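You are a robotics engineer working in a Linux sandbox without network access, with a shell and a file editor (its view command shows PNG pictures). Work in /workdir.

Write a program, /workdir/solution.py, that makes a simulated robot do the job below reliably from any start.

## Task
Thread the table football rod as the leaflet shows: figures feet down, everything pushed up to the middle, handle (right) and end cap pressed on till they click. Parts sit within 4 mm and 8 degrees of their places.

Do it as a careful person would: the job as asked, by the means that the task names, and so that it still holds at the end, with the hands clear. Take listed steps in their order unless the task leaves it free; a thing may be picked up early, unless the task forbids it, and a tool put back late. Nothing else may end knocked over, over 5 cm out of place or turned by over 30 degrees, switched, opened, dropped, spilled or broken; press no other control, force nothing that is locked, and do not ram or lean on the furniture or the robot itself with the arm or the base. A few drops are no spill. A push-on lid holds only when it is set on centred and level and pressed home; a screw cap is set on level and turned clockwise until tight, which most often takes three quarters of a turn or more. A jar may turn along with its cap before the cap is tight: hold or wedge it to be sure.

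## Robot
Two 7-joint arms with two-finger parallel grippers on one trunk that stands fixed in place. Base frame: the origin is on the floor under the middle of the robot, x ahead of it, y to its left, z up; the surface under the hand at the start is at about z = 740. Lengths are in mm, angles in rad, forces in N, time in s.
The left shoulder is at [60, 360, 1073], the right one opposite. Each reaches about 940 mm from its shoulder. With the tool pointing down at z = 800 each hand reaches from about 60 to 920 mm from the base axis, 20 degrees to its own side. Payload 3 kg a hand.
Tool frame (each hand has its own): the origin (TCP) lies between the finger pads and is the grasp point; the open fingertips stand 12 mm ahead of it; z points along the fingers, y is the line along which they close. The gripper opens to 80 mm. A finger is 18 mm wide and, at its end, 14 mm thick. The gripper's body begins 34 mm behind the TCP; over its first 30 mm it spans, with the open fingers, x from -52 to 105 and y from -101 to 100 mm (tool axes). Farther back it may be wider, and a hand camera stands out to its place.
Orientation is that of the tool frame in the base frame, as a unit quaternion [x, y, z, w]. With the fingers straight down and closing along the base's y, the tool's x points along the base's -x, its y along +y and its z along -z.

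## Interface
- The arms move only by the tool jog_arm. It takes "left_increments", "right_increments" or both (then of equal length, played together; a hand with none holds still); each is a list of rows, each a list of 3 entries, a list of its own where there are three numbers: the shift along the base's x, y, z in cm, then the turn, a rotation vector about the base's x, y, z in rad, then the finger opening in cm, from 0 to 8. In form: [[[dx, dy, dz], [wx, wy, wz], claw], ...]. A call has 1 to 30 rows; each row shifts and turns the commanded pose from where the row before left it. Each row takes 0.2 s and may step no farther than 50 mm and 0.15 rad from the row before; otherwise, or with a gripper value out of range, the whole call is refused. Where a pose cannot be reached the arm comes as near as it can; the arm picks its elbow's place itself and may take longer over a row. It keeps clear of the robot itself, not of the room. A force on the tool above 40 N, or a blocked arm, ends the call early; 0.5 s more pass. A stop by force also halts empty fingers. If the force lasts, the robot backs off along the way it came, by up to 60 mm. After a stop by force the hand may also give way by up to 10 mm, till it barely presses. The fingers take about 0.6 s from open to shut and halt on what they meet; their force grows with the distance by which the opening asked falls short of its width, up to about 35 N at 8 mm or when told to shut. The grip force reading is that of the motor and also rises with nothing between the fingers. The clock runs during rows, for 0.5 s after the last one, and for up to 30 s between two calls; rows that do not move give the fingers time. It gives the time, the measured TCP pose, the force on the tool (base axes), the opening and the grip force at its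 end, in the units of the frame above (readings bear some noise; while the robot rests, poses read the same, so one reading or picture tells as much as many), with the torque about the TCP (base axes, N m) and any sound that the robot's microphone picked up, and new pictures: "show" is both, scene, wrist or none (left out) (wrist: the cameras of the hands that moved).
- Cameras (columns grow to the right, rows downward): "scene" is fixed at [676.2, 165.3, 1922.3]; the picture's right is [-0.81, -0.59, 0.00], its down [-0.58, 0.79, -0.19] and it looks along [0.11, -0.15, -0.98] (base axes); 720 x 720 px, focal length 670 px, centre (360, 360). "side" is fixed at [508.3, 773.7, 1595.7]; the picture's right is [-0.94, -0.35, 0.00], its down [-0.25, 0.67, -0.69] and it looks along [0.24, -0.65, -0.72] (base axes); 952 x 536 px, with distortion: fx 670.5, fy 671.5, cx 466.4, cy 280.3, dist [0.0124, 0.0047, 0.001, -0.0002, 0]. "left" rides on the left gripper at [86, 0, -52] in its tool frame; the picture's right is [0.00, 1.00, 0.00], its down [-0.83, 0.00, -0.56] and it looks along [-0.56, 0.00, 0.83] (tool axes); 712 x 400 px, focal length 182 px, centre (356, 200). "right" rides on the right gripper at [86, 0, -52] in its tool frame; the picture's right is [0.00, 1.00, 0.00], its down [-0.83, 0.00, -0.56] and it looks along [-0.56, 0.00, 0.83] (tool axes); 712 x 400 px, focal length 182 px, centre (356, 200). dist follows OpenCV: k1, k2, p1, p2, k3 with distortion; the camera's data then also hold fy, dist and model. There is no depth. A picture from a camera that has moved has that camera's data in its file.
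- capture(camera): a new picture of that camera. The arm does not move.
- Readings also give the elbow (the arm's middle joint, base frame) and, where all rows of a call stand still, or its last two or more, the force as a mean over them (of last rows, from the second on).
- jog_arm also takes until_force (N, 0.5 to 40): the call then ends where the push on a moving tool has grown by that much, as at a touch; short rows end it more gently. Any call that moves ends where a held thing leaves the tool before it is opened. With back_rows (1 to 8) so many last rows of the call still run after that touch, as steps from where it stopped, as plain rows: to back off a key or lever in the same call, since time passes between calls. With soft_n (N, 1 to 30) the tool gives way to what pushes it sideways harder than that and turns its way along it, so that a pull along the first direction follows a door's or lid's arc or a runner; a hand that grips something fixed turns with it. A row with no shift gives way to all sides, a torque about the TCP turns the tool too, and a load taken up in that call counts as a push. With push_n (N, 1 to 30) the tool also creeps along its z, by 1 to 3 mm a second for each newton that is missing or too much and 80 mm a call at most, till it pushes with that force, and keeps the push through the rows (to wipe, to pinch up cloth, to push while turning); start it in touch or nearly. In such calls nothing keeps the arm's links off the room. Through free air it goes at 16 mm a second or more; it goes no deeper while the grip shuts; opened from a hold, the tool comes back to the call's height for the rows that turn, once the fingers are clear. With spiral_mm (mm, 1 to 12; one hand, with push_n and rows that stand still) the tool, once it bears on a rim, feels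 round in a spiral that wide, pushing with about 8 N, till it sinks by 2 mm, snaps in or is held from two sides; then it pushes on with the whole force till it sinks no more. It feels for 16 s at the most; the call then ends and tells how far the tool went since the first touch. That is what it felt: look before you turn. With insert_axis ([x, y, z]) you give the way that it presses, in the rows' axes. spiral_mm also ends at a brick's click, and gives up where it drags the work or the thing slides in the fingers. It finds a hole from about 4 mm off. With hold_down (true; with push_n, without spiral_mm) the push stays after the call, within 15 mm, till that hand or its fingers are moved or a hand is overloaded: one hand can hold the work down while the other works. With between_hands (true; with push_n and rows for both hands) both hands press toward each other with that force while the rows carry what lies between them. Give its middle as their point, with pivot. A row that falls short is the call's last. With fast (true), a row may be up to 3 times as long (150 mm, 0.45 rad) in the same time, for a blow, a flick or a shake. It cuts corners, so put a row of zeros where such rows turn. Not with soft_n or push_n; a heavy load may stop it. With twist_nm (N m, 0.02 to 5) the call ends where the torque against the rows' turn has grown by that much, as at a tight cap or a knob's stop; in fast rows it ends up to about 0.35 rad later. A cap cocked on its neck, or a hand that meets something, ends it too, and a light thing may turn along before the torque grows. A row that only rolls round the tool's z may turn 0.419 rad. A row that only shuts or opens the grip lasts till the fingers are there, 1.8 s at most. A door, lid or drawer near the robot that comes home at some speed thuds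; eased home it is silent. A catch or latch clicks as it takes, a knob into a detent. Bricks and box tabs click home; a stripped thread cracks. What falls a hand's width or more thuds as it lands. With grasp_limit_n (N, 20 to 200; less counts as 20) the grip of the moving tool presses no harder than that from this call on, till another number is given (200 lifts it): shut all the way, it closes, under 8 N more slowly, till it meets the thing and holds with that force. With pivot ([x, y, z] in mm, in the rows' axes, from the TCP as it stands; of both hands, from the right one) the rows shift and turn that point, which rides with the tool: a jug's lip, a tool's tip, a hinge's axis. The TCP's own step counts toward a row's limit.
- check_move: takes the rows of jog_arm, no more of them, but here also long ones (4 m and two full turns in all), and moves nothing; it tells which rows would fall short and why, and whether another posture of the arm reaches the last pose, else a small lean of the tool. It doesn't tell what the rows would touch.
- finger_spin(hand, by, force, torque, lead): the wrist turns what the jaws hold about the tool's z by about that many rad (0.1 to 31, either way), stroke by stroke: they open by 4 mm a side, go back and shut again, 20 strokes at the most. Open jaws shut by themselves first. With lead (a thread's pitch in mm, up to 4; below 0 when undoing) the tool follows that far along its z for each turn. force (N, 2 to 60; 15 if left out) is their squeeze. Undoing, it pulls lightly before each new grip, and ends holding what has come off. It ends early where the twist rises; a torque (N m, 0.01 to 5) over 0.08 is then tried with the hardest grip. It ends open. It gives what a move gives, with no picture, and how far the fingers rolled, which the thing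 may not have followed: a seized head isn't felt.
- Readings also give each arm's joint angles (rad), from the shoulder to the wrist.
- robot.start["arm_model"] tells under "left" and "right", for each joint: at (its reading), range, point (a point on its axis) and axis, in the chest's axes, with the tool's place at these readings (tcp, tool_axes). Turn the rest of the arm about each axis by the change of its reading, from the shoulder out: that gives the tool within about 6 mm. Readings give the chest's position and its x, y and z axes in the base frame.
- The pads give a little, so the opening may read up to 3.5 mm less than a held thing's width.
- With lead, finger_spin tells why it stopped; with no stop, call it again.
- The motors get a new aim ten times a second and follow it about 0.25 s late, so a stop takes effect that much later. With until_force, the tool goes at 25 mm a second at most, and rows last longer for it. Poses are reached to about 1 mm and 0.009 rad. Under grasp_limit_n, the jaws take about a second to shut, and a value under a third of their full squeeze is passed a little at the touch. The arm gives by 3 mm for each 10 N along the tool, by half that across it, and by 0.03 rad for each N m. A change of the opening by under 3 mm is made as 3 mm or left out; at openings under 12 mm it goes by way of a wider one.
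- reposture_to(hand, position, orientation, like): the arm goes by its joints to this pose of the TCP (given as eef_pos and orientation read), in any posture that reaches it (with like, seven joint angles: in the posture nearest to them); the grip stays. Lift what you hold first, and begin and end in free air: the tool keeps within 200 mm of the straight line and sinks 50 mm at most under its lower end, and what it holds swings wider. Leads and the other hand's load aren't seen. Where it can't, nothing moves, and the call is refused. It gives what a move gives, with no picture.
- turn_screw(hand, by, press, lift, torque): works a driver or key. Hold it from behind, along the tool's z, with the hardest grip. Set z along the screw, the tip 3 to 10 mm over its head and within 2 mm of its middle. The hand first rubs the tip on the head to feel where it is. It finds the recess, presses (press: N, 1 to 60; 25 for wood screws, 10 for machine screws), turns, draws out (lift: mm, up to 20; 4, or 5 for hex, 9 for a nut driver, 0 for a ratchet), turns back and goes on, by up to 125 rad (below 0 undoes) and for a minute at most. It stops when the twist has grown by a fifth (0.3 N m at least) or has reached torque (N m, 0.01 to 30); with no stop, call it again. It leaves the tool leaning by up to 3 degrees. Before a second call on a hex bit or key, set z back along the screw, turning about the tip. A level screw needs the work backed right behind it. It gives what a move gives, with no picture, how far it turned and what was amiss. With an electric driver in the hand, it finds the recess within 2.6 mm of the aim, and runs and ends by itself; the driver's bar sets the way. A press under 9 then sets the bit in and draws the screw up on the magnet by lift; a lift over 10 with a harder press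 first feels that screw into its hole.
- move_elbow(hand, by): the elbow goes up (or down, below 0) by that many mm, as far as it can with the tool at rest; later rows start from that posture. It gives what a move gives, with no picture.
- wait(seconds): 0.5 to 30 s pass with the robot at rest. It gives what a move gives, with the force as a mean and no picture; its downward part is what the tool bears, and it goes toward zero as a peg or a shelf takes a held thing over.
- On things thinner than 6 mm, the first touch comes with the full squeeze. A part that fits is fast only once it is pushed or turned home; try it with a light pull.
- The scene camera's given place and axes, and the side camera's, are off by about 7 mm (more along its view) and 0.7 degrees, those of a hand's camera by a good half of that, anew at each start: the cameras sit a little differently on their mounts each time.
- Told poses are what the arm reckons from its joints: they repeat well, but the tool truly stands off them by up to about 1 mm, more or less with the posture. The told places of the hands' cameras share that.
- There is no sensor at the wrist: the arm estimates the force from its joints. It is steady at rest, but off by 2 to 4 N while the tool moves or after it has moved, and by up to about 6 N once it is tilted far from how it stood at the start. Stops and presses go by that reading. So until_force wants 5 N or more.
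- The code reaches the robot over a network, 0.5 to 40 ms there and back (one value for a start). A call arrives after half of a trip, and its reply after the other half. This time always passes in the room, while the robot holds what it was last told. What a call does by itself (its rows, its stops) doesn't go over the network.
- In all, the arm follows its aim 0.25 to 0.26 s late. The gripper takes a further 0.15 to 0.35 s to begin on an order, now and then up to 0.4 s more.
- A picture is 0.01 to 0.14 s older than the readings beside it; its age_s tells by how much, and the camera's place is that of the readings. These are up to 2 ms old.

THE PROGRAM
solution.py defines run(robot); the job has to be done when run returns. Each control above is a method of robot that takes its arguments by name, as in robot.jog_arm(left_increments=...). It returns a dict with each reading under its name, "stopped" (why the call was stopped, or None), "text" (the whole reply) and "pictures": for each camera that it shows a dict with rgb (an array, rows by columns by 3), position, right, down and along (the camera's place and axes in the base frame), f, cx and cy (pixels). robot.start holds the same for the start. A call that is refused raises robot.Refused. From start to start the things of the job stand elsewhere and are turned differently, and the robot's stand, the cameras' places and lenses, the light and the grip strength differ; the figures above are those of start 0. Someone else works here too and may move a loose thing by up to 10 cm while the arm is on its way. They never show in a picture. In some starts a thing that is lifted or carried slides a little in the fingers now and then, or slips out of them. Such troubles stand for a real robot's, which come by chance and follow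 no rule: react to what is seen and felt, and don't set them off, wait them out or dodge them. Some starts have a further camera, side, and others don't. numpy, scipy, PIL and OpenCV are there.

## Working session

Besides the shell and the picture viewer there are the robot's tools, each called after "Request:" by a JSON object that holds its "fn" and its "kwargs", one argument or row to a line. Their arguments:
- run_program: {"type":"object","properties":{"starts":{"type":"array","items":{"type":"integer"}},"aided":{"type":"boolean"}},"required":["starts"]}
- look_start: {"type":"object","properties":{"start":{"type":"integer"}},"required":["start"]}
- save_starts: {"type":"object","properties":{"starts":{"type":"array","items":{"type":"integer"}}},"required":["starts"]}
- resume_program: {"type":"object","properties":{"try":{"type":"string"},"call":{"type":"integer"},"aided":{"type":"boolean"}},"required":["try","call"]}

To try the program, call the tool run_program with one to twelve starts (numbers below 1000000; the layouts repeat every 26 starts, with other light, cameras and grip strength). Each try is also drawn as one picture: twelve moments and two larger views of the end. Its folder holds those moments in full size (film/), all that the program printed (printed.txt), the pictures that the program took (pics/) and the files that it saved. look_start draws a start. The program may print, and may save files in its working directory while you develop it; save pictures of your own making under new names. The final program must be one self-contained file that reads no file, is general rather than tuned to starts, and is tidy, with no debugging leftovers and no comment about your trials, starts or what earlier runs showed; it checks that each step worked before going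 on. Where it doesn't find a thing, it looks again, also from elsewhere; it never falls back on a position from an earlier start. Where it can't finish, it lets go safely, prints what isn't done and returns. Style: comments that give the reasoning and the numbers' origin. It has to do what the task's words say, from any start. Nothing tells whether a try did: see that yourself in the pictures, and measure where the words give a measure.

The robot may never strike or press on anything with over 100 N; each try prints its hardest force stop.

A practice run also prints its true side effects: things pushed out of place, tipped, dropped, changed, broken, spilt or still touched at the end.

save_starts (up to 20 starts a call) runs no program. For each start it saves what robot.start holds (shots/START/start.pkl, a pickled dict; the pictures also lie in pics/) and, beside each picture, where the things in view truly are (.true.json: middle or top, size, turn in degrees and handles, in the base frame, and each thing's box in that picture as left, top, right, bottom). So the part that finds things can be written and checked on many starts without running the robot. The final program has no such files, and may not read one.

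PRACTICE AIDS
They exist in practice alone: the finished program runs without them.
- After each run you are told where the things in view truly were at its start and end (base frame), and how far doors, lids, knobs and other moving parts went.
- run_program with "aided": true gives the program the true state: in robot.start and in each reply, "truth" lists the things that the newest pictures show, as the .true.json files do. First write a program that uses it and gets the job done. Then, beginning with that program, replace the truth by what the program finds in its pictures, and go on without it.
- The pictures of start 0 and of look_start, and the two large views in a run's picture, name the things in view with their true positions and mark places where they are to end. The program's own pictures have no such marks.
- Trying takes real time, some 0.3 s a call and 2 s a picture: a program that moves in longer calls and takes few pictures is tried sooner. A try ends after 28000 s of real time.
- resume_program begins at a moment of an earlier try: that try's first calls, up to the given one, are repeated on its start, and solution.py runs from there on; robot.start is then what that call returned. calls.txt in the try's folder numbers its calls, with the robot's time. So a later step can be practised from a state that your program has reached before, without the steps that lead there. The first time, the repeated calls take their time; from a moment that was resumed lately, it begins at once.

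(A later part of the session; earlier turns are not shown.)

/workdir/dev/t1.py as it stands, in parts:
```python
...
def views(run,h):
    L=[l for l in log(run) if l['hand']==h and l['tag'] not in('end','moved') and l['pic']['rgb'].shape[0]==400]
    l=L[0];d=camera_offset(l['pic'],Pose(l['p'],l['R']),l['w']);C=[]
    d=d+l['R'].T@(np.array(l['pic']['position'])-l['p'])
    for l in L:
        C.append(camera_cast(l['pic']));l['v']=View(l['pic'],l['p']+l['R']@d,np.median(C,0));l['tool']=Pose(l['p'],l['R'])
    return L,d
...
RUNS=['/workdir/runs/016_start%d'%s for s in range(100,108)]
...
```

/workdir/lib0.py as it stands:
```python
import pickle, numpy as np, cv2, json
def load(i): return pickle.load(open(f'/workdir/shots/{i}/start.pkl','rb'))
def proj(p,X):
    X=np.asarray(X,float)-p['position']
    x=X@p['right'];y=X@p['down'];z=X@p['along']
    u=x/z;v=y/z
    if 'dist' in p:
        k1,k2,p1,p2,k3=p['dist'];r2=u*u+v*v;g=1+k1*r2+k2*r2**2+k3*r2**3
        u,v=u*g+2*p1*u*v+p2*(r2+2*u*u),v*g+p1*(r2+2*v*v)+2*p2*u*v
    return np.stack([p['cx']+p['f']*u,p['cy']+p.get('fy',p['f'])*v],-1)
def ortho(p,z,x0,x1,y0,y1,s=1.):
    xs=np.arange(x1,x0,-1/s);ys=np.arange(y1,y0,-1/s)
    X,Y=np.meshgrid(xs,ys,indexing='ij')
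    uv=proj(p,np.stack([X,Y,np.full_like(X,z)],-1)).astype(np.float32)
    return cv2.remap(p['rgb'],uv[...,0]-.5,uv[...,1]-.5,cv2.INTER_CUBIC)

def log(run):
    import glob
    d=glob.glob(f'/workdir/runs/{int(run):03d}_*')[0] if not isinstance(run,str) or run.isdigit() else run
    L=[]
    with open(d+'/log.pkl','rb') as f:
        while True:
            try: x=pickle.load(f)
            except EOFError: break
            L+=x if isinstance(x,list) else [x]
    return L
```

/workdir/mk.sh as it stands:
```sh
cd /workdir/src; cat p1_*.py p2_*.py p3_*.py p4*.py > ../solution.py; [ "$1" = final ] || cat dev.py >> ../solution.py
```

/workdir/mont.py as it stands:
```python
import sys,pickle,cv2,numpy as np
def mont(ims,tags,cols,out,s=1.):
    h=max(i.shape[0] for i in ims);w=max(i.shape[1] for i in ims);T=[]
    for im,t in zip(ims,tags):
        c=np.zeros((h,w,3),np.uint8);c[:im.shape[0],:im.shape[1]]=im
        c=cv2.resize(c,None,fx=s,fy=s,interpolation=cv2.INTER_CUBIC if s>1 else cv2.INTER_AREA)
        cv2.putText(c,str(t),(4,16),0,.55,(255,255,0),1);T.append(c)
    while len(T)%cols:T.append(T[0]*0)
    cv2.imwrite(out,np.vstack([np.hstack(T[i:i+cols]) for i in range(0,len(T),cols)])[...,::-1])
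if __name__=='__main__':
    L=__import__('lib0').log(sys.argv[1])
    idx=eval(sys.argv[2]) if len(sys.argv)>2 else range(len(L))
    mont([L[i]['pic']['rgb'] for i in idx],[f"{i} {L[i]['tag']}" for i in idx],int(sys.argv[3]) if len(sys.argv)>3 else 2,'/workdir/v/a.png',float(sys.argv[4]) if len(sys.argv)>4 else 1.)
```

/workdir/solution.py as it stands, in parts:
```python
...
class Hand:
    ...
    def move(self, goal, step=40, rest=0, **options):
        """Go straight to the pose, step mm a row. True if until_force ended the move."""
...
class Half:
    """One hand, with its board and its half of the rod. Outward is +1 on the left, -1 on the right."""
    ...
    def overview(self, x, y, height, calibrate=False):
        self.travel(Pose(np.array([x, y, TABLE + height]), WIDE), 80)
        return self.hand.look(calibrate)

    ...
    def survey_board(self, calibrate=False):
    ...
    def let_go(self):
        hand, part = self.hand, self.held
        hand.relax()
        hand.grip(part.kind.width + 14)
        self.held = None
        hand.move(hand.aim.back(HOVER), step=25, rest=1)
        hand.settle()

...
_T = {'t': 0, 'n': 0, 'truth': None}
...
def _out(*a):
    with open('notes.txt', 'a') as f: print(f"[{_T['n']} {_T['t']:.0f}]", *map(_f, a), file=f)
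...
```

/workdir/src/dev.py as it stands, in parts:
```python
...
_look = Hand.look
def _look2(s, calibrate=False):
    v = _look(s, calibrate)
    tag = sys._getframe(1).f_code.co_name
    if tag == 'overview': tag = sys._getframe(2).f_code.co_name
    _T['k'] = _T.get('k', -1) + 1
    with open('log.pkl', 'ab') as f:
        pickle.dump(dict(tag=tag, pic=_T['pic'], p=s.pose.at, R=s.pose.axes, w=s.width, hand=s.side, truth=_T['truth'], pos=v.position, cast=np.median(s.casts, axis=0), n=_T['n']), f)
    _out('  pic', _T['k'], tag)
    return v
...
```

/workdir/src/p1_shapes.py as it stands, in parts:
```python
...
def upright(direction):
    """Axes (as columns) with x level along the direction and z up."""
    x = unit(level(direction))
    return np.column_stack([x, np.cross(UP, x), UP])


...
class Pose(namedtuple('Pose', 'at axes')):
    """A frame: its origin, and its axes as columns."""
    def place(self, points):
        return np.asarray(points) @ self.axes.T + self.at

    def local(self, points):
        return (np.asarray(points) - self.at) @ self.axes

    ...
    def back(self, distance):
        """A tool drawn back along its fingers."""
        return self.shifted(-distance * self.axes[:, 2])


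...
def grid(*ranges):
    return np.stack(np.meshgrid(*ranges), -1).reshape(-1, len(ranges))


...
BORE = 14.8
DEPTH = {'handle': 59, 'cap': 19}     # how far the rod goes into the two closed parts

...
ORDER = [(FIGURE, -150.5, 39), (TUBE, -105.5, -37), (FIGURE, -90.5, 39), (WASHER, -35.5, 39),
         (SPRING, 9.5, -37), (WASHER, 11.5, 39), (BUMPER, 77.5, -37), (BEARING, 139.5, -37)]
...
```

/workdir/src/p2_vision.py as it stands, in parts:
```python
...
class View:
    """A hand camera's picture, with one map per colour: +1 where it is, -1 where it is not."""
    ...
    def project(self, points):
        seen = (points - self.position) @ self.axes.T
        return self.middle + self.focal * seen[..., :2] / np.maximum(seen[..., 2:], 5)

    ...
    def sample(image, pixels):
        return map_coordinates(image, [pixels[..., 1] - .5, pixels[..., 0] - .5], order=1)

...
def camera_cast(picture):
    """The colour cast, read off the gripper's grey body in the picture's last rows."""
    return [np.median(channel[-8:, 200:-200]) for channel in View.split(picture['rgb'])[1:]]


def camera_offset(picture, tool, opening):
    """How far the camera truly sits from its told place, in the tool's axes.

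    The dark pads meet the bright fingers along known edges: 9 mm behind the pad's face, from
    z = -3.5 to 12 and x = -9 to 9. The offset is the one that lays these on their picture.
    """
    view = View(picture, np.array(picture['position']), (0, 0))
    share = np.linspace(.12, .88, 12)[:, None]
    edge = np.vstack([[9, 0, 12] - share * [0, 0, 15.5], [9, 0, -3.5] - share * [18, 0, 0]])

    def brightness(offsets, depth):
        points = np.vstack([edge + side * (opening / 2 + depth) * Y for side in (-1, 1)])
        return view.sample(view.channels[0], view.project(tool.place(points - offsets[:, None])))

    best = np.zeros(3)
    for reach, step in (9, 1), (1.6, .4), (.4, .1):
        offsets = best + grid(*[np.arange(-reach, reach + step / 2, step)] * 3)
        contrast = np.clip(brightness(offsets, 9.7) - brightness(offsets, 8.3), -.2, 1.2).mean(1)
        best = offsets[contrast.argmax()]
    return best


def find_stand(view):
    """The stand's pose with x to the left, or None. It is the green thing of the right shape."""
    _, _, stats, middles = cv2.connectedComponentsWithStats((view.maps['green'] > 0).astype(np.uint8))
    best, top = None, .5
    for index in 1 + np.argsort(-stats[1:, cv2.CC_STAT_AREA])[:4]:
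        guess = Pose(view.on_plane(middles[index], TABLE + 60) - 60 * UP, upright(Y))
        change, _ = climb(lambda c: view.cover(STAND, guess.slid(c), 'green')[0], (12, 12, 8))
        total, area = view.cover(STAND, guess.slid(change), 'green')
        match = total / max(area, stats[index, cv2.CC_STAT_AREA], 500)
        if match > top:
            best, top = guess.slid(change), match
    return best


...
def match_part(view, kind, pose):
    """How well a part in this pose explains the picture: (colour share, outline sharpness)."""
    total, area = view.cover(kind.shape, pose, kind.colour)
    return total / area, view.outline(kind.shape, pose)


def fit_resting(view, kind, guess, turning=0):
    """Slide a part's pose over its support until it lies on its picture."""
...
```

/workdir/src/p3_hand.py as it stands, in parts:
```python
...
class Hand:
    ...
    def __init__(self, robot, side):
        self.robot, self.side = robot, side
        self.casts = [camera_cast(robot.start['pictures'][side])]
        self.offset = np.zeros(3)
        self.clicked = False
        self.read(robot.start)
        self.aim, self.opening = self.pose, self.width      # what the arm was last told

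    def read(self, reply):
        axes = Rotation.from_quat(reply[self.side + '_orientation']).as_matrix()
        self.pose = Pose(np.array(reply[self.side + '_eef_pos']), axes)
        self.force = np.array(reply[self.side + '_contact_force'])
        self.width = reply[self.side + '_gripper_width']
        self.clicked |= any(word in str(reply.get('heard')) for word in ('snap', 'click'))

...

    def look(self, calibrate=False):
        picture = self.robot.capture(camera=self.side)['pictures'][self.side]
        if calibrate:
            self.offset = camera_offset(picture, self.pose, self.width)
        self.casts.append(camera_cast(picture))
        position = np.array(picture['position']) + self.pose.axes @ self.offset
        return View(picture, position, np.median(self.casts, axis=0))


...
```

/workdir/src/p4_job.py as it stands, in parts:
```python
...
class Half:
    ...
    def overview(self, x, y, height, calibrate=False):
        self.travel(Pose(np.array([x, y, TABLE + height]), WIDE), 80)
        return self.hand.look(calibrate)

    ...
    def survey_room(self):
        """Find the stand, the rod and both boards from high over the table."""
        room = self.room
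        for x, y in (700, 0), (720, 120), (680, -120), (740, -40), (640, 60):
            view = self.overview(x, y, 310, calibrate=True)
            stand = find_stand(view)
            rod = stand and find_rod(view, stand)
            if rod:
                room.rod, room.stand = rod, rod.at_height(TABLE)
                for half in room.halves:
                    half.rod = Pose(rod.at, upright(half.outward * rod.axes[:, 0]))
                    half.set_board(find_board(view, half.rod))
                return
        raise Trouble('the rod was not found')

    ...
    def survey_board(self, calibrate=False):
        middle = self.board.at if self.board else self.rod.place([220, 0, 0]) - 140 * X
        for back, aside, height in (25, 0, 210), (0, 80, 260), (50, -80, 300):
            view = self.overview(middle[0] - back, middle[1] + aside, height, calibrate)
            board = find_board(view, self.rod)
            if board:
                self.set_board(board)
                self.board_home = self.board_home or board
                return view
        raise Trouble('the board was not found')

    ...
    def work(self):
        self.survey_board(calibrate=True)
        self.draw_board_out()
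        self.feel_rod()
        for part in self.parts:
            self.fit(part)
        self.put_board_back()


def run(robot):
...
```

```bash
cd /workdir; cut -c1-150 runs/018_start200/notes.txt | grep -v "  pic" | head -120; echo; tail -22 runs/018_start201/notes.txt | cut -c1-150
```

```text
[5 5] r survey_room rod [822.9  81.8 854.5] -0.34 board [ 655.4 -121. ] -2.47
[8 9] r survey_board rod [822.9  81.8 854.5] -0.34 board [ 655.9 -122.6] -2.53
[17 20] r survey_board rod [822.9  81.8 854.5] -0.34 board [ 648.3 -122.7] -0.41
[40 61] r feel_rod rod [819.7  80.2 855.1] 0.09 board [ 648.3 -122.7] -0.41
[43 65] r locate figure [-0.7 -1.   0. ] 0.60 0.50
[52 80] r held figure [ 0.4  0.6 -0.2] 0.53
[54 83] r thread figure 0 0 19.78
[60 91] r seen figure 142.75 [0.8 3.2] 0.57
[63 95] r locate tube [ 0.1 -1.1  0. ] 0.87 0.55
[74 109] r held tube [ 0.  -0.4  1. ] 0.43
[76 112] r thread tube 0 0 20.25
[81 123] r home tube -1.65
[85 126] r seen tube -1.37 [0.3 0. ] 0.84
[88 128] r locate figure [-1.  -1.1  0. ] 0.74 0.49
[97 142] r held figure [ 0.4  0.9 -0.2] 0.53
[99 145] r thread figure 0 0 19.82
[105 154] r seen figure 35.37 [0.4 2.4] 0.56
[108 156] r locate washer [-0.6 -1.1  0. ] 0.48 0.59
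[118 169] r held washer [0.9 0.9 3.2] 0.48
[120 173] r thread washer 0 0 20.25
[124 179] r home washer -2.57
[128 183] r seen washer 0.15 [2.7 0. ] 0.78
[131 188] r locate spring [1.9 0.  0. ] 0.90 0.51
[141 202] r held spring [-1.  -1.   4.4] 0.53
[143 205] r thread spring 0 0 19.98
[147 212] r home spring -0.04
[151 215] r seen spring 0.52 [0.6 0. ] 0.81
[154 218] r locate washer [ 0.4 -0.5  0. ] 0.18 0.60
[164 231] r held washer [0.3 1.  3.1] 0.48
[166 234] r thread washer 0 0 20.14
[170 240] r home washer -1.94
[174 244] r seen washer -0.35 [1.6 0. ] 0.74
[177 247] r locate bumper [ 1.4 -0.1  0. ] 0.95 0.73
[187 261] r held bumper [-1.9  1.3  1.6] 0.57
[189 265] r thread bumper 0 0 20.19
[193 271] r home bumper -0.49
[197 274] r seen bumper -0.21 [0.3 0. ] 0.88
[200 279] r locate bearing [1.2 0.8 0. ] 0.90 0.60
[210 292] r held bearing [ 0.2  0.4 -0.2] 0.59
[212 295] r thread bearing 0 0 19.93
[216 301] r home bearing -0.53
[220 304] r seen bearing 0.32 [0.8 0. ] 0.73
[223 308] r locate handle [-1.6 -0.3  0. ] 0.95 0.64
[233 321] r held handle [-0.4  1.6  0.4] 0.63
[235 324] r thread handle 0 0 20.27
[238 328] r press handle 0 2.63 [-3.8 -5.2  0.3] False
[239 330] r press handle 5 -3.17 [-4.2 -7.2  0.6] False
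[240 331] r press handle 10 -5.37 [ -5.  -10.5   1.5] False
[241 332] r press handle 15 -5.46 [ -6.3 -18.3   1.8] False
[242 333] r press handle 20 -5.55 [ -7.5 -26.    2.4] False
[243 334]   !! press_on None snap
[243 334] r press handle 25 -6.55 [ -6.9 -33.1   0.6] True
[247 339] r seen handle -6.47 [-6.5  0. ] 0.89
[250 343] r survey_board rod [819.7  80.2 855.1] 0.09 board [ 648.4 -123. ] -0.54
[255 351] l survey_board rod [822.9  81.8 854.5] 0.34 board [712.4 260.8] 22.59
[264 366] l survey_board rod [822.9  81.8 854.5] 0.34 board [646.5 264.5] 4.47
[287 406] l feel_rod rod [820.1  80.3 854.9] -0.04 board [646.5 264.5] 4.47
[290 411] l locate figure [5.  0.5 0. ] 0.87 0.52
[299 425] l held figure [-0.1 -0.2  0.1] 0.50
[301 428] l thread figure 0 0 20.19
[307 437] l seen figure 139.75 [-2.2  1.4] 0.60
[310 440] l locate tube [4.1 0.4 0. ] 0.96 0.61
[320 455] l held tube [ 0.   1.1 -1.5] 0.52
[322 458] l thread tube 0 0 19.67
[327 468] l home tube 1.93
[331 472] l seen tube 2.03 [0.1 0. ] 0.84
[334 474] l locate figure [2.5 0.3 0. ] 0.91 0.55
[343 490] l held figure [0.1 1.  1.1] 0.51
[345 493] l thread figure 0 0 20.64
[351 500] l seen figure 34.44 [-0.6  3.4] 0.57
[354 504] l locate washer [3.5 0.  0. ] 0.58 0.59
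[364 517] l held washer [0.8 0.  3. ] 0.47
[366 520] l thread washer 0 0 20.66
[371 528] l home washer 2.66
[375 532] l seen washer 3.59 [0.9 0. ] 0.82
[378 535] l locate spring [4.4 0.2 0. ] 0.83 0.52
[388 548] l held spring [-3.6  2.   3.4] 0.58
[390 552] l thread spring 3.15 0 19.25
[395 560] l home spring 2.66
[399 564] l seen spring 4.34 [1.7 0. ] 0.74
[402 568] l locate washer [3.6 0.7 0. ] 0.58 0.57
[412 581] l held washer [ 1.  -0.2  4.1] 0.45
[414 584] l thread washer 0 0 20.58
[419 592] l home washer 2.43
[423 595] l seen washer 3.27 [0.8 0. ] 0.81
[426 600] l locate bumper [4.9 0.9 0. ] 0.92 0.68
[436 614] l held bumper [-0.1  0.   1.4] 0.49
[438 618] l thread bumper 0 0 19.42
[443 625] l home bumper 3.22
[447 629] l seen bumper 3.41 [0.2 0. ] 0.80
[450 632] l locate bearing [ 3.9 -0.3  0. ] 0.99 0.64
[460 645] l held bearing [ 0.1  0.2 -0.5] 0.57
[462 648] l thread bearing 0 0 20.07
[466 654] l home bearing 2.33
[470 657] l seen bearing 3.55 [1.2 0. ] 0.74
[473 660] l locate cap [2.9 0.2 0. ] 0.88 0.72
[483 672] l held cap [ 0.  -0.9  5.4] 0.62
[485 675] l thread cap 0 0 9.12
[488 678] l press cap 0 3.90 [ 0.   6.1 -1.1] False
[489 679] l press cap 5 3.73 [-0.6 13.8 -0.3] False
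[490 680]   !! press_on None snap
[490 680] l press cap 10 2.53 [ 2.1 20.3 -0.8] True
[494 684] l seen cap 2.06 [2.1 0. ] 0.89
[497 689] l survey_board rod [820.1  80.3 854.9] -0.04 board [645.3 264.1] 4.46
[506 703] l survey_board rod [820.1  80.3 854.9] -0.04 board [713.5 262.1] 13.08

[240 334] r press handle 10 -4.53 [ -3.  -10.5  -1.4] False
[241 335] r press handle 15 -4.72 [ -4.7 -18.7   0.4] False
[242 336]   !! press_on None snap
[242 336] r press handle 20 -5.72 [ -5.3 -25.3   0.4] True
[246 340]   pic 29 fit
[246 340] r seen handle -6.00 [-6.  0.] 0.84
[249 345]   pic 30 survey_board
[249 345] r survey_board rod [819.6  80.7 855.1] 0.08 board [ 649.5 -164.9] 2.27
[254 352]   pic 31 survey_board
[254 352] l survey_board rod [820.5  80.6 854.5] -0.19 board [719.6 365.6] 11.12
[263 366]   pic 32 survey_board
[263 366] l survey_board rod [820.5  80.6 854.5] -0.19 board [642.3 368.1] 4.49
[286 403] l feel_rod rod [820.4  80.2 855. ] -0.09 board [642.3 368.1] 4.49
[289 407]   pic 33 locate
[289 407] l locate figure [  4.2 -13.5   0. ] 0.97 0.55
[292 411]   pic 34 survey_board
[292 411] l survey_board rod [820.4  80.2 855. ] -0.09 board [642.3 367.8] 4.54
[295 416]   pic 35 locate
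[295 416] l locate figure [  4.3 -13.3   0. ] 0.96 0.55
[296 416]   pic 36 run
[299 420]   pic 37 survey_board
[299 420] l survey_board rod [820.4  80.2 855. ] -0.09 board [641.9 367.4] 4.54
```

```bash
cd /workdir/dev; python3 - <<'E'
from t1 import *
for run in('018_start200','018_start201'):
    L=log('/workdir/runs/'+run)
    for h in('right','left'):
        for l in [l for l in L if l['hand']==h and l['w']>75][:5]:
            m=l['R'].T@(np.array(l['pic']['position'])-l['p']);d=camera_offset(l['pic'],Pose(l['p'],l['R']),l['w'])
            print(run,h,l['tag'],l['w'],'told',m,'off',d,'sum',m+d,'used',l['R'].T@(l['pos']-l['p']),l['pic'].get('age_s'))
for i in range(6):
    d=load(i)
    for h in('right','left'):
        R=Rotation.from_quat(d[h+'_orientation']).as_matrix();print(R.T@(np.array(d['pictures'][h]['position'])-d[h+'_eef_pos']),end=' ')
E
```

```text
018_start200 right survey_room 80.0 told [ 86.5   0.1 -52.1] off [-0.5 -0.4  7.4] sum [ 86.   -0.3 -44.7] used [ 86.   -0.3 -44.7] 0.022
018_start200 right survey_board 80.0 told [ 86.6   0.2 -52.4] off [-0.7 -0.3  7.7] sum [ 85.9  -0.1 -44.7] used [ 85.9  -0.1 -44.7] 0.047
018_start200 right survey_board 80.0 told [ 86.6   0.3 -52. ] off [-0.6 -0.5  7.4] sum [ 86.   -0.2 -44.6] used [ 85.9  -0.  -44.3] 0.051
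018_start200 right survey_board 80.0 told [ 86.5   0.4 -52.5] off [-0.5 -0.6  7.8] sum [ 86.   -0.2 -44.7] used [ 85.8   0.1 -44.8] 0.047
018_start200 left survey_board 80.0 told [ 85.9   1.4 -51.5] off [ 5.9 -1.2 -7.3] sum [ 91.8   0.2 -58.8] used [ 91.8   0.2 -58.8] 0.046
018_start200 left survey_board 80.0 told [ 86.2   1.5 -51.6] off [ 5.6 -1.1 -7.2] sum [ 91.8   0.4 -58.8] used [ 92.1   0.3 -58.9] 0.046
018_start200 left survey_board 80.0 told [ 85.7   1.4 -51.4] off [ 6.  -1.2 -7.3] sum [ 91.7   0.2 -58.7] used [ 91.6   0.2 -58.7] 0.046
018_start200 left survey_board 80.0 told [ 85.9   1.5 -51.6] off [ 5.8 -1.2 -7.3] sum [ 91.7   0.3 -58.9] used [ 91.8   0.3 -58.9] 0.031
018_start201 right survey_room 80.1 told [ 86.6   0.1 -52.4] off [-1.3  0.4  2.2] sum [ 85.3   0.5 -50.2] used [ 85.3   0.5 -50.2] 0.11
018_start201 right survey_board 80.1 told [ 86.9   0.5 -52.1] off [-1.6  0.3  1.9] sum [ 85.3   0.8 -50.2] used [ 85.3   0.8 -50.2] 0.116
018_start201 right survey_board 80.1 told [ 86.8   0.4 -52.4] off [-1.6  0.4  2.1] sum [ 85.2   0.8 -50.3] used [ 85.2   0.7 -50.5] 0.12
018_start201 right survey_board 79.5 told [ 86.1  -0.  -52.4] off [-1.   0.8  2.2] sum [ 85.1   0.8 -50.2] used [ 84.5   0.3 -50.5] 0.108
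018_start201 left survey_board 80.1 told [ 84.8   1.  -51.2] off [2.5 7.4 8.3] sum [ 87.3   8.4 -42.9] used [ 87.3   8.4 -42.9] 0.13
018_start201 left survey_board 80.1 told [ 84.7   1.1 -51.2] off [2.6 7.1 8.3] sum [ 87.3   8.2 -42.9] used [ 87.2   8.5 -42.9] 0.127
018_start201 left survey_board 80.1 told [ 84.8   1.  -51.3] off [2.5 7.5 8.4] sum [ 87.3   8.5 -42.9] used [ 87.3   8.4 -43. ] 0.13
018_start201 left survey_board 80.1 told [ 85.1   1.3 -51.4] off [2.3 7.  8.5] sum [ 87.4   8.3 -42.9] used [ 87.6   8.7 -43.1] 0.134
[ 86.4   0.4 -52.4] [ 84.7  -0.9 -51.3] [ 86.4   0.4 -52.5] [ 84.4   0.4 -51.3] [ 86.    0.4 -52.4] [ 84.1  -0.2 -51. ] [ 86.4  -0.1 -52.1] [ 88.2  -0.4 -51.6] [ 86.2   0.  -52.5] [ 88.6  -0.6 -51.4] [ 86.5   0.4 -52. ] [ 85.1  -0.7 -51.5] 
```

```bash
cd /workdir/dev; cat > t3.py <<'E'
from t1 import *
from mont import mont
def over(l,d,s=5):
    p=l['pic'];v=View(p,np.array(p['position'])+l['R']@d,(0,0));tool=Pose(l['p'],l['R']);out=[]
    im=cv2.resize((255*(p['rgb']/255.)**.7).astype('uint8'),None,fx=s,fy=s,interpolation=cv2.INTER_CUBIC)
    for side in(-1,1):
        for dy in(9,0):
            P=v.project(tool.place(np.array([[9,0,12],[9,0,-3.5],[-9,0,-3.5]])+side*(l['w']/2+dy)*Y))*s
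            cv2.polylines(im,[P.astype(np.int32)],False,(0,255,0),1)
    return np.hstack([im[225*s:315*s,215*s:310*s],im[225*s:315*s,402*s:497*s]])
if __name__=='__main__':
  ims=[]
  for run,h in(('018_start200','left'),('018_start201','left'),('018_start200','right'),('018_start201','right')):
    l=[l for l in log('/workdir/runs/'+run) if l['hand']==h and l['w']>75][0]
    ims.append(over(l,camera_offset(l['pic'],Pose(l['p'],l['R']),l['w'])))
  mont(ims,['200 l','201 l','200 r','201 r'],2,'/workdir/v/a.png')
E
python3 t3.py
```

```text
(no output)
```

View /workdir/v/a.png

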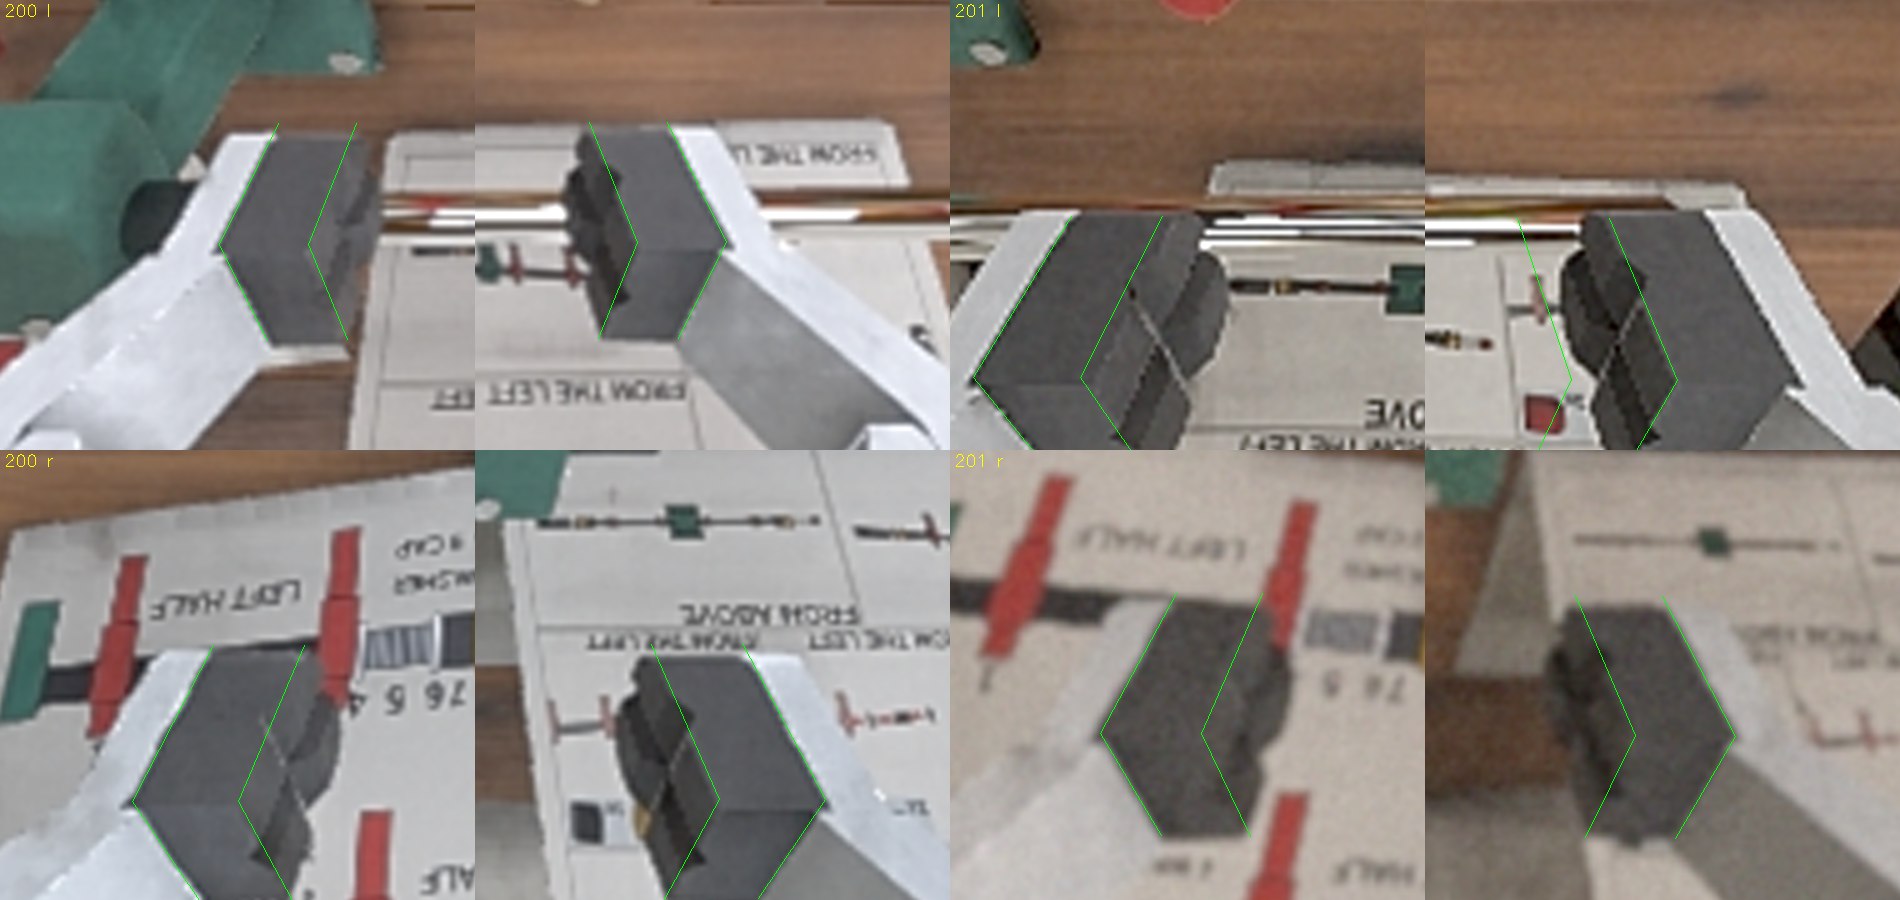

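```bash
cd /workdir/dev; cat > t4.py <<'E'
from t1 import *
from scipy.optimize import least_squares
import glob
np.set_printoptions(precision=2)
KINDS=[o[0] for o in ORDER]
def calib(run,h):
    k=int(h=='left');L=[l for l in log(run) if l['hand']==h and l['pic']['rgb'].shape[0]==400 and l['truth'] and len(l['truth'])==16];obs=[]
    l0=L[0];d0=l0['R'].T@(l0['pos']-l0['pic']['position']) if 'pos' in l0 else camera_offset(l0['pic'],Pose(l0['p'],l0['R']),l0['w'])
    for l in L:
        if not any(l['tag'].startswith(t) for t in('survey','locate','hover','over','board')): continue
        v=View(l['pic'],np.array(l['pic']['position'])+l['R']@d0,camera_cast(l['pic']))
        for i in(4,6,7):
            t=l['truth'][8*k+i];c=np.array(t['centre'],float);kind=KINDS[i]
            if c[2]>770: continue
            c[2]=748+kind.width/2;uv=v.project(c)
            if not(60<uv[0]<650 and 30<uv[1]<235): continue
            a=np.radians(t['yaw']);g=Pose(c,upright(np.array([np.cos(a),np.sin(a),0])));p=fit_resting(v,kind,g)
            if match_part(v,kind,p)[0]>.6: obs.append((v,c,v.project(p.at),v.axes@l['R']@d0))
    def res(x):
        r=[]
        for v,c,uv,_ in obs:
            s=((c-v.position)@v.axes.T-x[:3])@Rotation.from_rotvec(np.radians(x[3:6])).as_matrix()
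            r+=list((v.middle+v.focal*s[:2]/s[2]-uv)*s[2]/v.focal)
        return np.array(r)
    s=least_squares(res,np.zeros(6),loss='soft_l1')
    print(run[-12:],h,len(obs),'pad off (cam axes)',obs[0][3],'extra',s.x,'rms',res(s.x*0).std().round(2),s.fun.std().round(2),'f',obs[0][0].focal)
if __name__=='__main__':
  for run in['/workdir/runs/018_start200','/workdir/runs/018_start201']+RUNS:
    for h in('right','left'):
        try: calib(run,h)
        except Exception as e: print(run,h,e)
E
python3 t4.py
```

```text
018_start200 right 17 pad off (cam axes) [-0.41 -3.75  6.4 ] extra [ 0.12  0.27 -0.97 -0.02 -0.07 -0.25] rms 0.82 0.41 f 182.1
018_start200 left 14 pad off (cam axes) [-1.19 -0.77 -9.36] extra [ 2.76  3.15  2.16  0.34 -0.4   0.05] rms 1.2 0.6 f 182.1
018_start201 right 15 pad off (cam axes) [ 0.4  -0.16  2.55] extra [-0.3  -0.31 -0.17 -0.28  0.27 -0.12] rms 1.02 0.59 f 182.1
018_start201 left 12 pad off (cam axes) [ 7.42 -6.73  5.44] extra [-4.76  9.99  8.32  1.05 -0.07  0.05] rms 7.59 0.49 f 182.1
016_start100 right 17 pad off (cam axes) [-1.8  -3.37  2.3 ] extra [ 1.31 -0.6  -0.9   0.09 -0.19 -0.56] rms 0.95 0.42 f 182.1
016_start100 left 17 pad off (cam axes) [-3.   -3.58  3.49] extra [ 2.08  3.76  1.4   0.71 -0.23  0.14] rms 0.96 0.61 f 182.1
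016_start101 right 17 pad off (cam axes) [-3.91  2.78  1.41] extra [-0.14  0.12 -0.78 -0.07  0.12 -0.03] rms 0.59 0.56 f 182.1
016_start101 left 17 pad off (cam axes) [-0.3  -0.18 -4.36] extra [ 0.39  4.05  1.27  0.58 -0.14  0.06] rms 1.54 0.67 f 182.1
016_start102 right 17 pad off (cam axes) [-1.59  1.34 -6.59] extra [-0.39  0.19 -1.85 -0.08 -0.01 -0.15] rms 0.87 0.61 f 182.1
016_start102 left 16 pad off (cam axes) [-0.4  -0.24  4.8 ] extra [-3.28  1.11 -1.41  0.06  0.39  0.01] rms 1.5 0.55 f 182.1
016_start103 right 17 pad off (cam axes) [ 0.7  -1.33  3.21] extra [ 1.35  1.77 -0.88  0.29 -0.38  0.14] rms 0.96 0.46 f 182.1
016_start103 left 17 pad off (cam axes) [-0.2  -0.48 -2.86] extra [ 1.4  -2.48 -2.08 -0.61 -0.91  0.46] rms 2.1 0.57 f 182.1
016_start104 right 17 pad off (cam axes) [ 0.8  -3.4  -0.87] extra [-0.05  0.66 -1.31  0.05  0.19 -0.04] rms 0.68 0.51 f 182.1
016_start104 left 16 pad off (cam axes) [ 2.7  -3.72  3.51] extra [-0.75  6.    0.57  1.36  0.05  0.3 ] rms 1.52 0.55 f 182.1
016_start105 right 17 pad off (cam axes) [-0.01  5.29 -4.38] extra [ 1.35  0.8  -0.34  0.03 -0.22  0.42] rms 0.94 0.74 f 182.1
016_start105 left 14 pad off (cam axes) [ 0.6  -4.52  0.07] extra [-0.61  2.82 -1.    0.65 -0.27  0.53] rms 1.2 0.59 f 182.1
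016_start106 right 17 pad off (cam axes) [-1.1   3.41  4.24] extra [-0.51 -1.13 -1.28 -0.63  0.28  0.49] rms 0.83 0.64 f 182.1
016_start106 left 17 pad off (cam axes) [-0.7  -0.6   5.15] extra [-0.05  2.2   0.34  0.39  0.05  0.02] rms 0.69 0.45 f 182.1
016_start107 right 14 pad off (cam axes) [5.8  4.6  3.37] extra [ 1.08  1.08 -0.44  0.47 -0.06 -0.17] rms 0.97 0.49 f 182.1
016_start107 left 16 pad off (cam axes) [-1.7   4.53 -0.78] extra [ 4.41 -1.19 -1.31 -0.42 -1.14  0.41] rms 1.56 0.68 f 182.1
```

```bash
cd /workdir/dev; python3 - <<'E'
from t1 import *
np.set_printoptions(precision=2)
A0=np.array([[0,1,0],[-.8267,0,-.5627],[-.5627,0,.8267]])
for run in('018_start200','016_start107'):
    L=log('/workdir/runs/'+run)
    for h in('right','left'):
        for l in [l for l in L if l['hand']==h and l['pic']['rgb'].shape[0]==400][::7]:
            p=l['pic'];m=l['R'].T@(np.array(p['position'])-l['p']);A=np.array([p['right'],p['down'],p['along']])@l['R']
            print(run,h,l['tag'],l['p'].round(0),'told',m,np.degrees(Rotation.from_matrix(A@A0.T).as_rotvec()))
E
```

```text
018_start200 right survey_room [ 700.   -1. 1051.] told [ 86.5   0.1 -52.1] [ 0.04 -0.02 -0.1 ]
018_start200 right check_load [ 818. -358.  861.] told [ 86.29   0.22 -52.21] [ 0.03  0.1  -0.1 ]
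018_start200 right fit [ 822. -144.  921.] told [ 86.33   0.18 -51.92] [0.1  0.13 0.01]
018_start200 right locate [ 611. -200.  828.] told [ 86.33   0.29 -52.62] [ 0.04  0.16 -0.01]
018_start200 right check_load [ 820. -391.  858.] told [ 86.42   0.17 -52.23] [ 0.03  0.1  -0.03]
018_start200 left survey_board [690. 262. 950.] told [ 85.9   1.4 -51.5] [-0.   -0.04 -0.1 ]
018_start200 left fit [821. 189. 924.] told [ 87.95   0.53 -51.53] [-0.13 -0.   -0.08]
018_start200 left locate [610. 277. 828.] told [ 87.99   0.46 -51.61] [-0.06 -0.04 -0.12]
018_start200 left check_load [821. 507. 858.] told [ 88.1   0.8 -51.5] [-0.09  0.1  -0.06]
018_start200 left fit [820. 483. 923.] told [ 87.62   0.52 -51.43] [-0.18 -0.02 -0.06]
016_start107 right over [ 601. -119. 1000.] told [ 87.    -0.17 -52.17] [ 0.03  0.03 -0.  ]
016_start107 right hover 2 [691. -46. 895.] told [ 86.85   0.15 -52.15] [0.01 0.12 0.03]
016_start107 right hover 5 [ 691. -147.  828.] told [ 87.     0.15 -52.1 ] [-0.07  0.17  0.02]
016_start107 right hover 8 [ 692. -246.  826.] told [ 86.9   -0.15 -52.3 ] [-0.05  0.14 -0.03]
016_start107 left over [ 600.  280. 1000.] told [ 87.9  -0.2 -51.6] [ 0.05  0.04 -0.04]
016_start107 left held 1 [822. 516. 863.] told [ 85.85  -1.56 -51.57] [ 0.03  0.03 -0.1 ]
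016_start107 left held 4 [822. 516. 863.] told [ 86.11  -1.71 -51.81] [ 0.05 -0.04 -0.12]
016_start107 left placed 7 [822. 406. 925.] told [ 86.01  -1.81 -51.6 ] [ 0.03 -0.01 -0.14]
```

```bash
cd /workdir/src; python3 - <<'E'
s=open('p2_vision.py').read()
a=s.index('def camera_offset');b=s.index('def find_stand')
s=s[:a]+'''def camera_mount(picture, tool, opening):
    """Where the camera truly sits in the tool's frame; its told place is several mm off.

    The dark pads meet the bright fingers along known edges: 9 mm behind the pad's face, from
    z = -3.5 to 12 and x = -9 to 9. The right place is the one that lays these on their picture.
    """
    view = View(picture, np.array(picture['position']), (0, 0))
    share = np.linspace(.12, .88, 12)[:, None]
    edge = np.vstack([[9, 0, 12] - share * [0, 0, 15.5], [9, 0, -3.5] - share * [18, 0, 0]])

    def brightness(errors, depth):
        points = np.vstack([edge + side * (opening / 2 + depth) * Y for side in (-1, 1)])
        return view.sample(view.channels[0], view.project(tool.place(points) - errors[:, None]))

    best = np.zeros(3)
    for reach, step, across in (14, 1, 1), (1.6, .4, .7), (.4, .1, .7):
        # The error is larger along the view, where it also shows less.
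        errors = best + grid(*[np.arange(-reach, reach + step / 2, step)] * 3) * [1, 1, 1.7] @ view.axes
        contrast = brightness(errors, 9 + across) - brightness(errors, 9 - across)
        best = errors[np.clip(contrast, -.2, .8).mean(1).argmax()]
    return tool.local(view.position + best)


'''+s[b:]
open('p2_vision.py','w').write(s)
s=open('p3_hand.py').read()
s=s.replace("        self.offset = np.zeros(3)\n","        self.mount = None\n")
s=s.replace('''    def look(self, calibrate=False):''','''    def look(self):
        """A picture from the hand at rest. The first must be taken with the fingers open and empty."""''')
s=s.replace('''        if calibrate:
            self.offset = camera_offset(picture, self.pose, self.width)
''','''        if self.mount is None:
            self.mount = camera_mount(picture, self.pose, self.width)
''')
s=s.replace('''        position = np.array(picture['position']) + self.pose.axes @ self.offset
        return View(picture, position, np.median(self.casts, axis=0))''','''        return View(picture, self.pose.place(self.mount), np.median(self.casts, axis=0))''')
open('p3_hand.py','w').write(s)
s=open('p4_job.py').read()
s=s.replace(", calibrate=False","").replace(", calibrate=True","").replace("(calibrate=True)","()").replace("look(calibrate)","look()").replace(", calibrate)",")")
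open('p4_job.py','w').write(s)
s=open('dev.py').read()
s=s.replace("def _look2(s, calibrate=False):\n    v = _look(s, calibrate)","def _look2(s):\n    v = _look(s)")
open('dev.py','w').write(s)
s=open('../dev/t1.py').read()
s=s.replace("d=camera_offset(l['pic'],Pose(l['p'],l['R']),l['w']);C=[]\n    d=d+l['R'].T@(np.array(l['pic']['position'])-l['p'])","d=camera_mount(l['pic'],Pose(l['p'],l['R']),l['w']);C=[]")
open('../dev/t1.py','w').write(s)
E
grep -n calibrate *.py; cd ../dev; time python3 - <<'E'
from t1 import *
for run in('018_start200','018_start201'):
    L=log('/workdir/runs/'+run)
    for h in('right','left'):
        print(run,h,*[camera_mount(l['pic'],Pose(l['p'],l['R']),l['w']) for l in [l for l in L if l['hand']==h and l['w']>75][:3]])
A0=np.array([[0,1,0],[-.8267,0,-.5627],[-.5627,0,.8267]]);M=[]
for i in range(40):
    d=load(i)
    for h in('right','left'):
        M.append(A0@(camera_mount(d['pictures'][h],Pose(np.array(d[h+'_eef_pos']),Rotation.from_quat(d[h+'_orientation']).as_matrix()),d[h+'_gripper_width'])-[86,0,-52]))
print(np.mean(M,0),np.std(M,0),np.abs(M).max(0))
E
```

```text
018_start200 right [ 86.1  -0.4 -44.6] [ 86.3  -0.  -44.6] [ 86.2  -0.3 -44.5]
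018_start200 left [ 92.1   0.1 -59. ] [ 92.2   0.4 -59. ] [ 92.2   0.2 -59. ]
018_start201 right [ 85.4   0.7 -50.1] [ 85.4   0.8 -50.2] [ 85.4   0.8 -50.3]
018_start201 left [ 80.    3.3 -39.4] [ 80.    3.1 -39.4] [ 80.1   3.2 -39.5]
[-0.  -1.2  0.2] [2.3 2.6 4.6] [ 6.2  8.8 14.1]
real	0m15.711s
user	0m14.338s
sys	0m1.540s
```

```bash
cd /workdir/src; sed -i "s/DEPTH = {'handle': 59, 'cap': 19}/DEPTH = {'handle': 65, 'cap': 20}/" p1_shapes.py; cat > dev_skip.py <<'E'
_fit = Half.fit
def _fit2(s, part):
    try: _fit(s, part)
    except Trouble as e:
        _out('  SKIP', part, repr(e)[:100]); s.hand.look()
        if s.held:
            if s.hand.width > 5: s.let_go()
            s.held = None
        part.state = 'loose'; part.pose = None
        s.hand.move(s.hand.aim.back(40)); s.survey_board(); s.overview(760, 80 + s.outward * 330, 230)
        t = _T['truth']; k = 8 * (s.outward > 0)
        _out('  TRUTH', [(x['name'][-6:], x['centre'], x['yaw'], x['tilt']) for x in t[k:k + 8]] if len(t) == 16 else t)
        for q in s.parts[s.parts.index(part) + 1:-1]: q.seat -= part.kind.length
Half.fit = _fit2
E
sh ../mk.sh; cat dev_skip.py >> ../solution.py; python3 -c "import ast;ast.parse(open('/workdir/solution.py').read())"
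```

```text
(no output)
```

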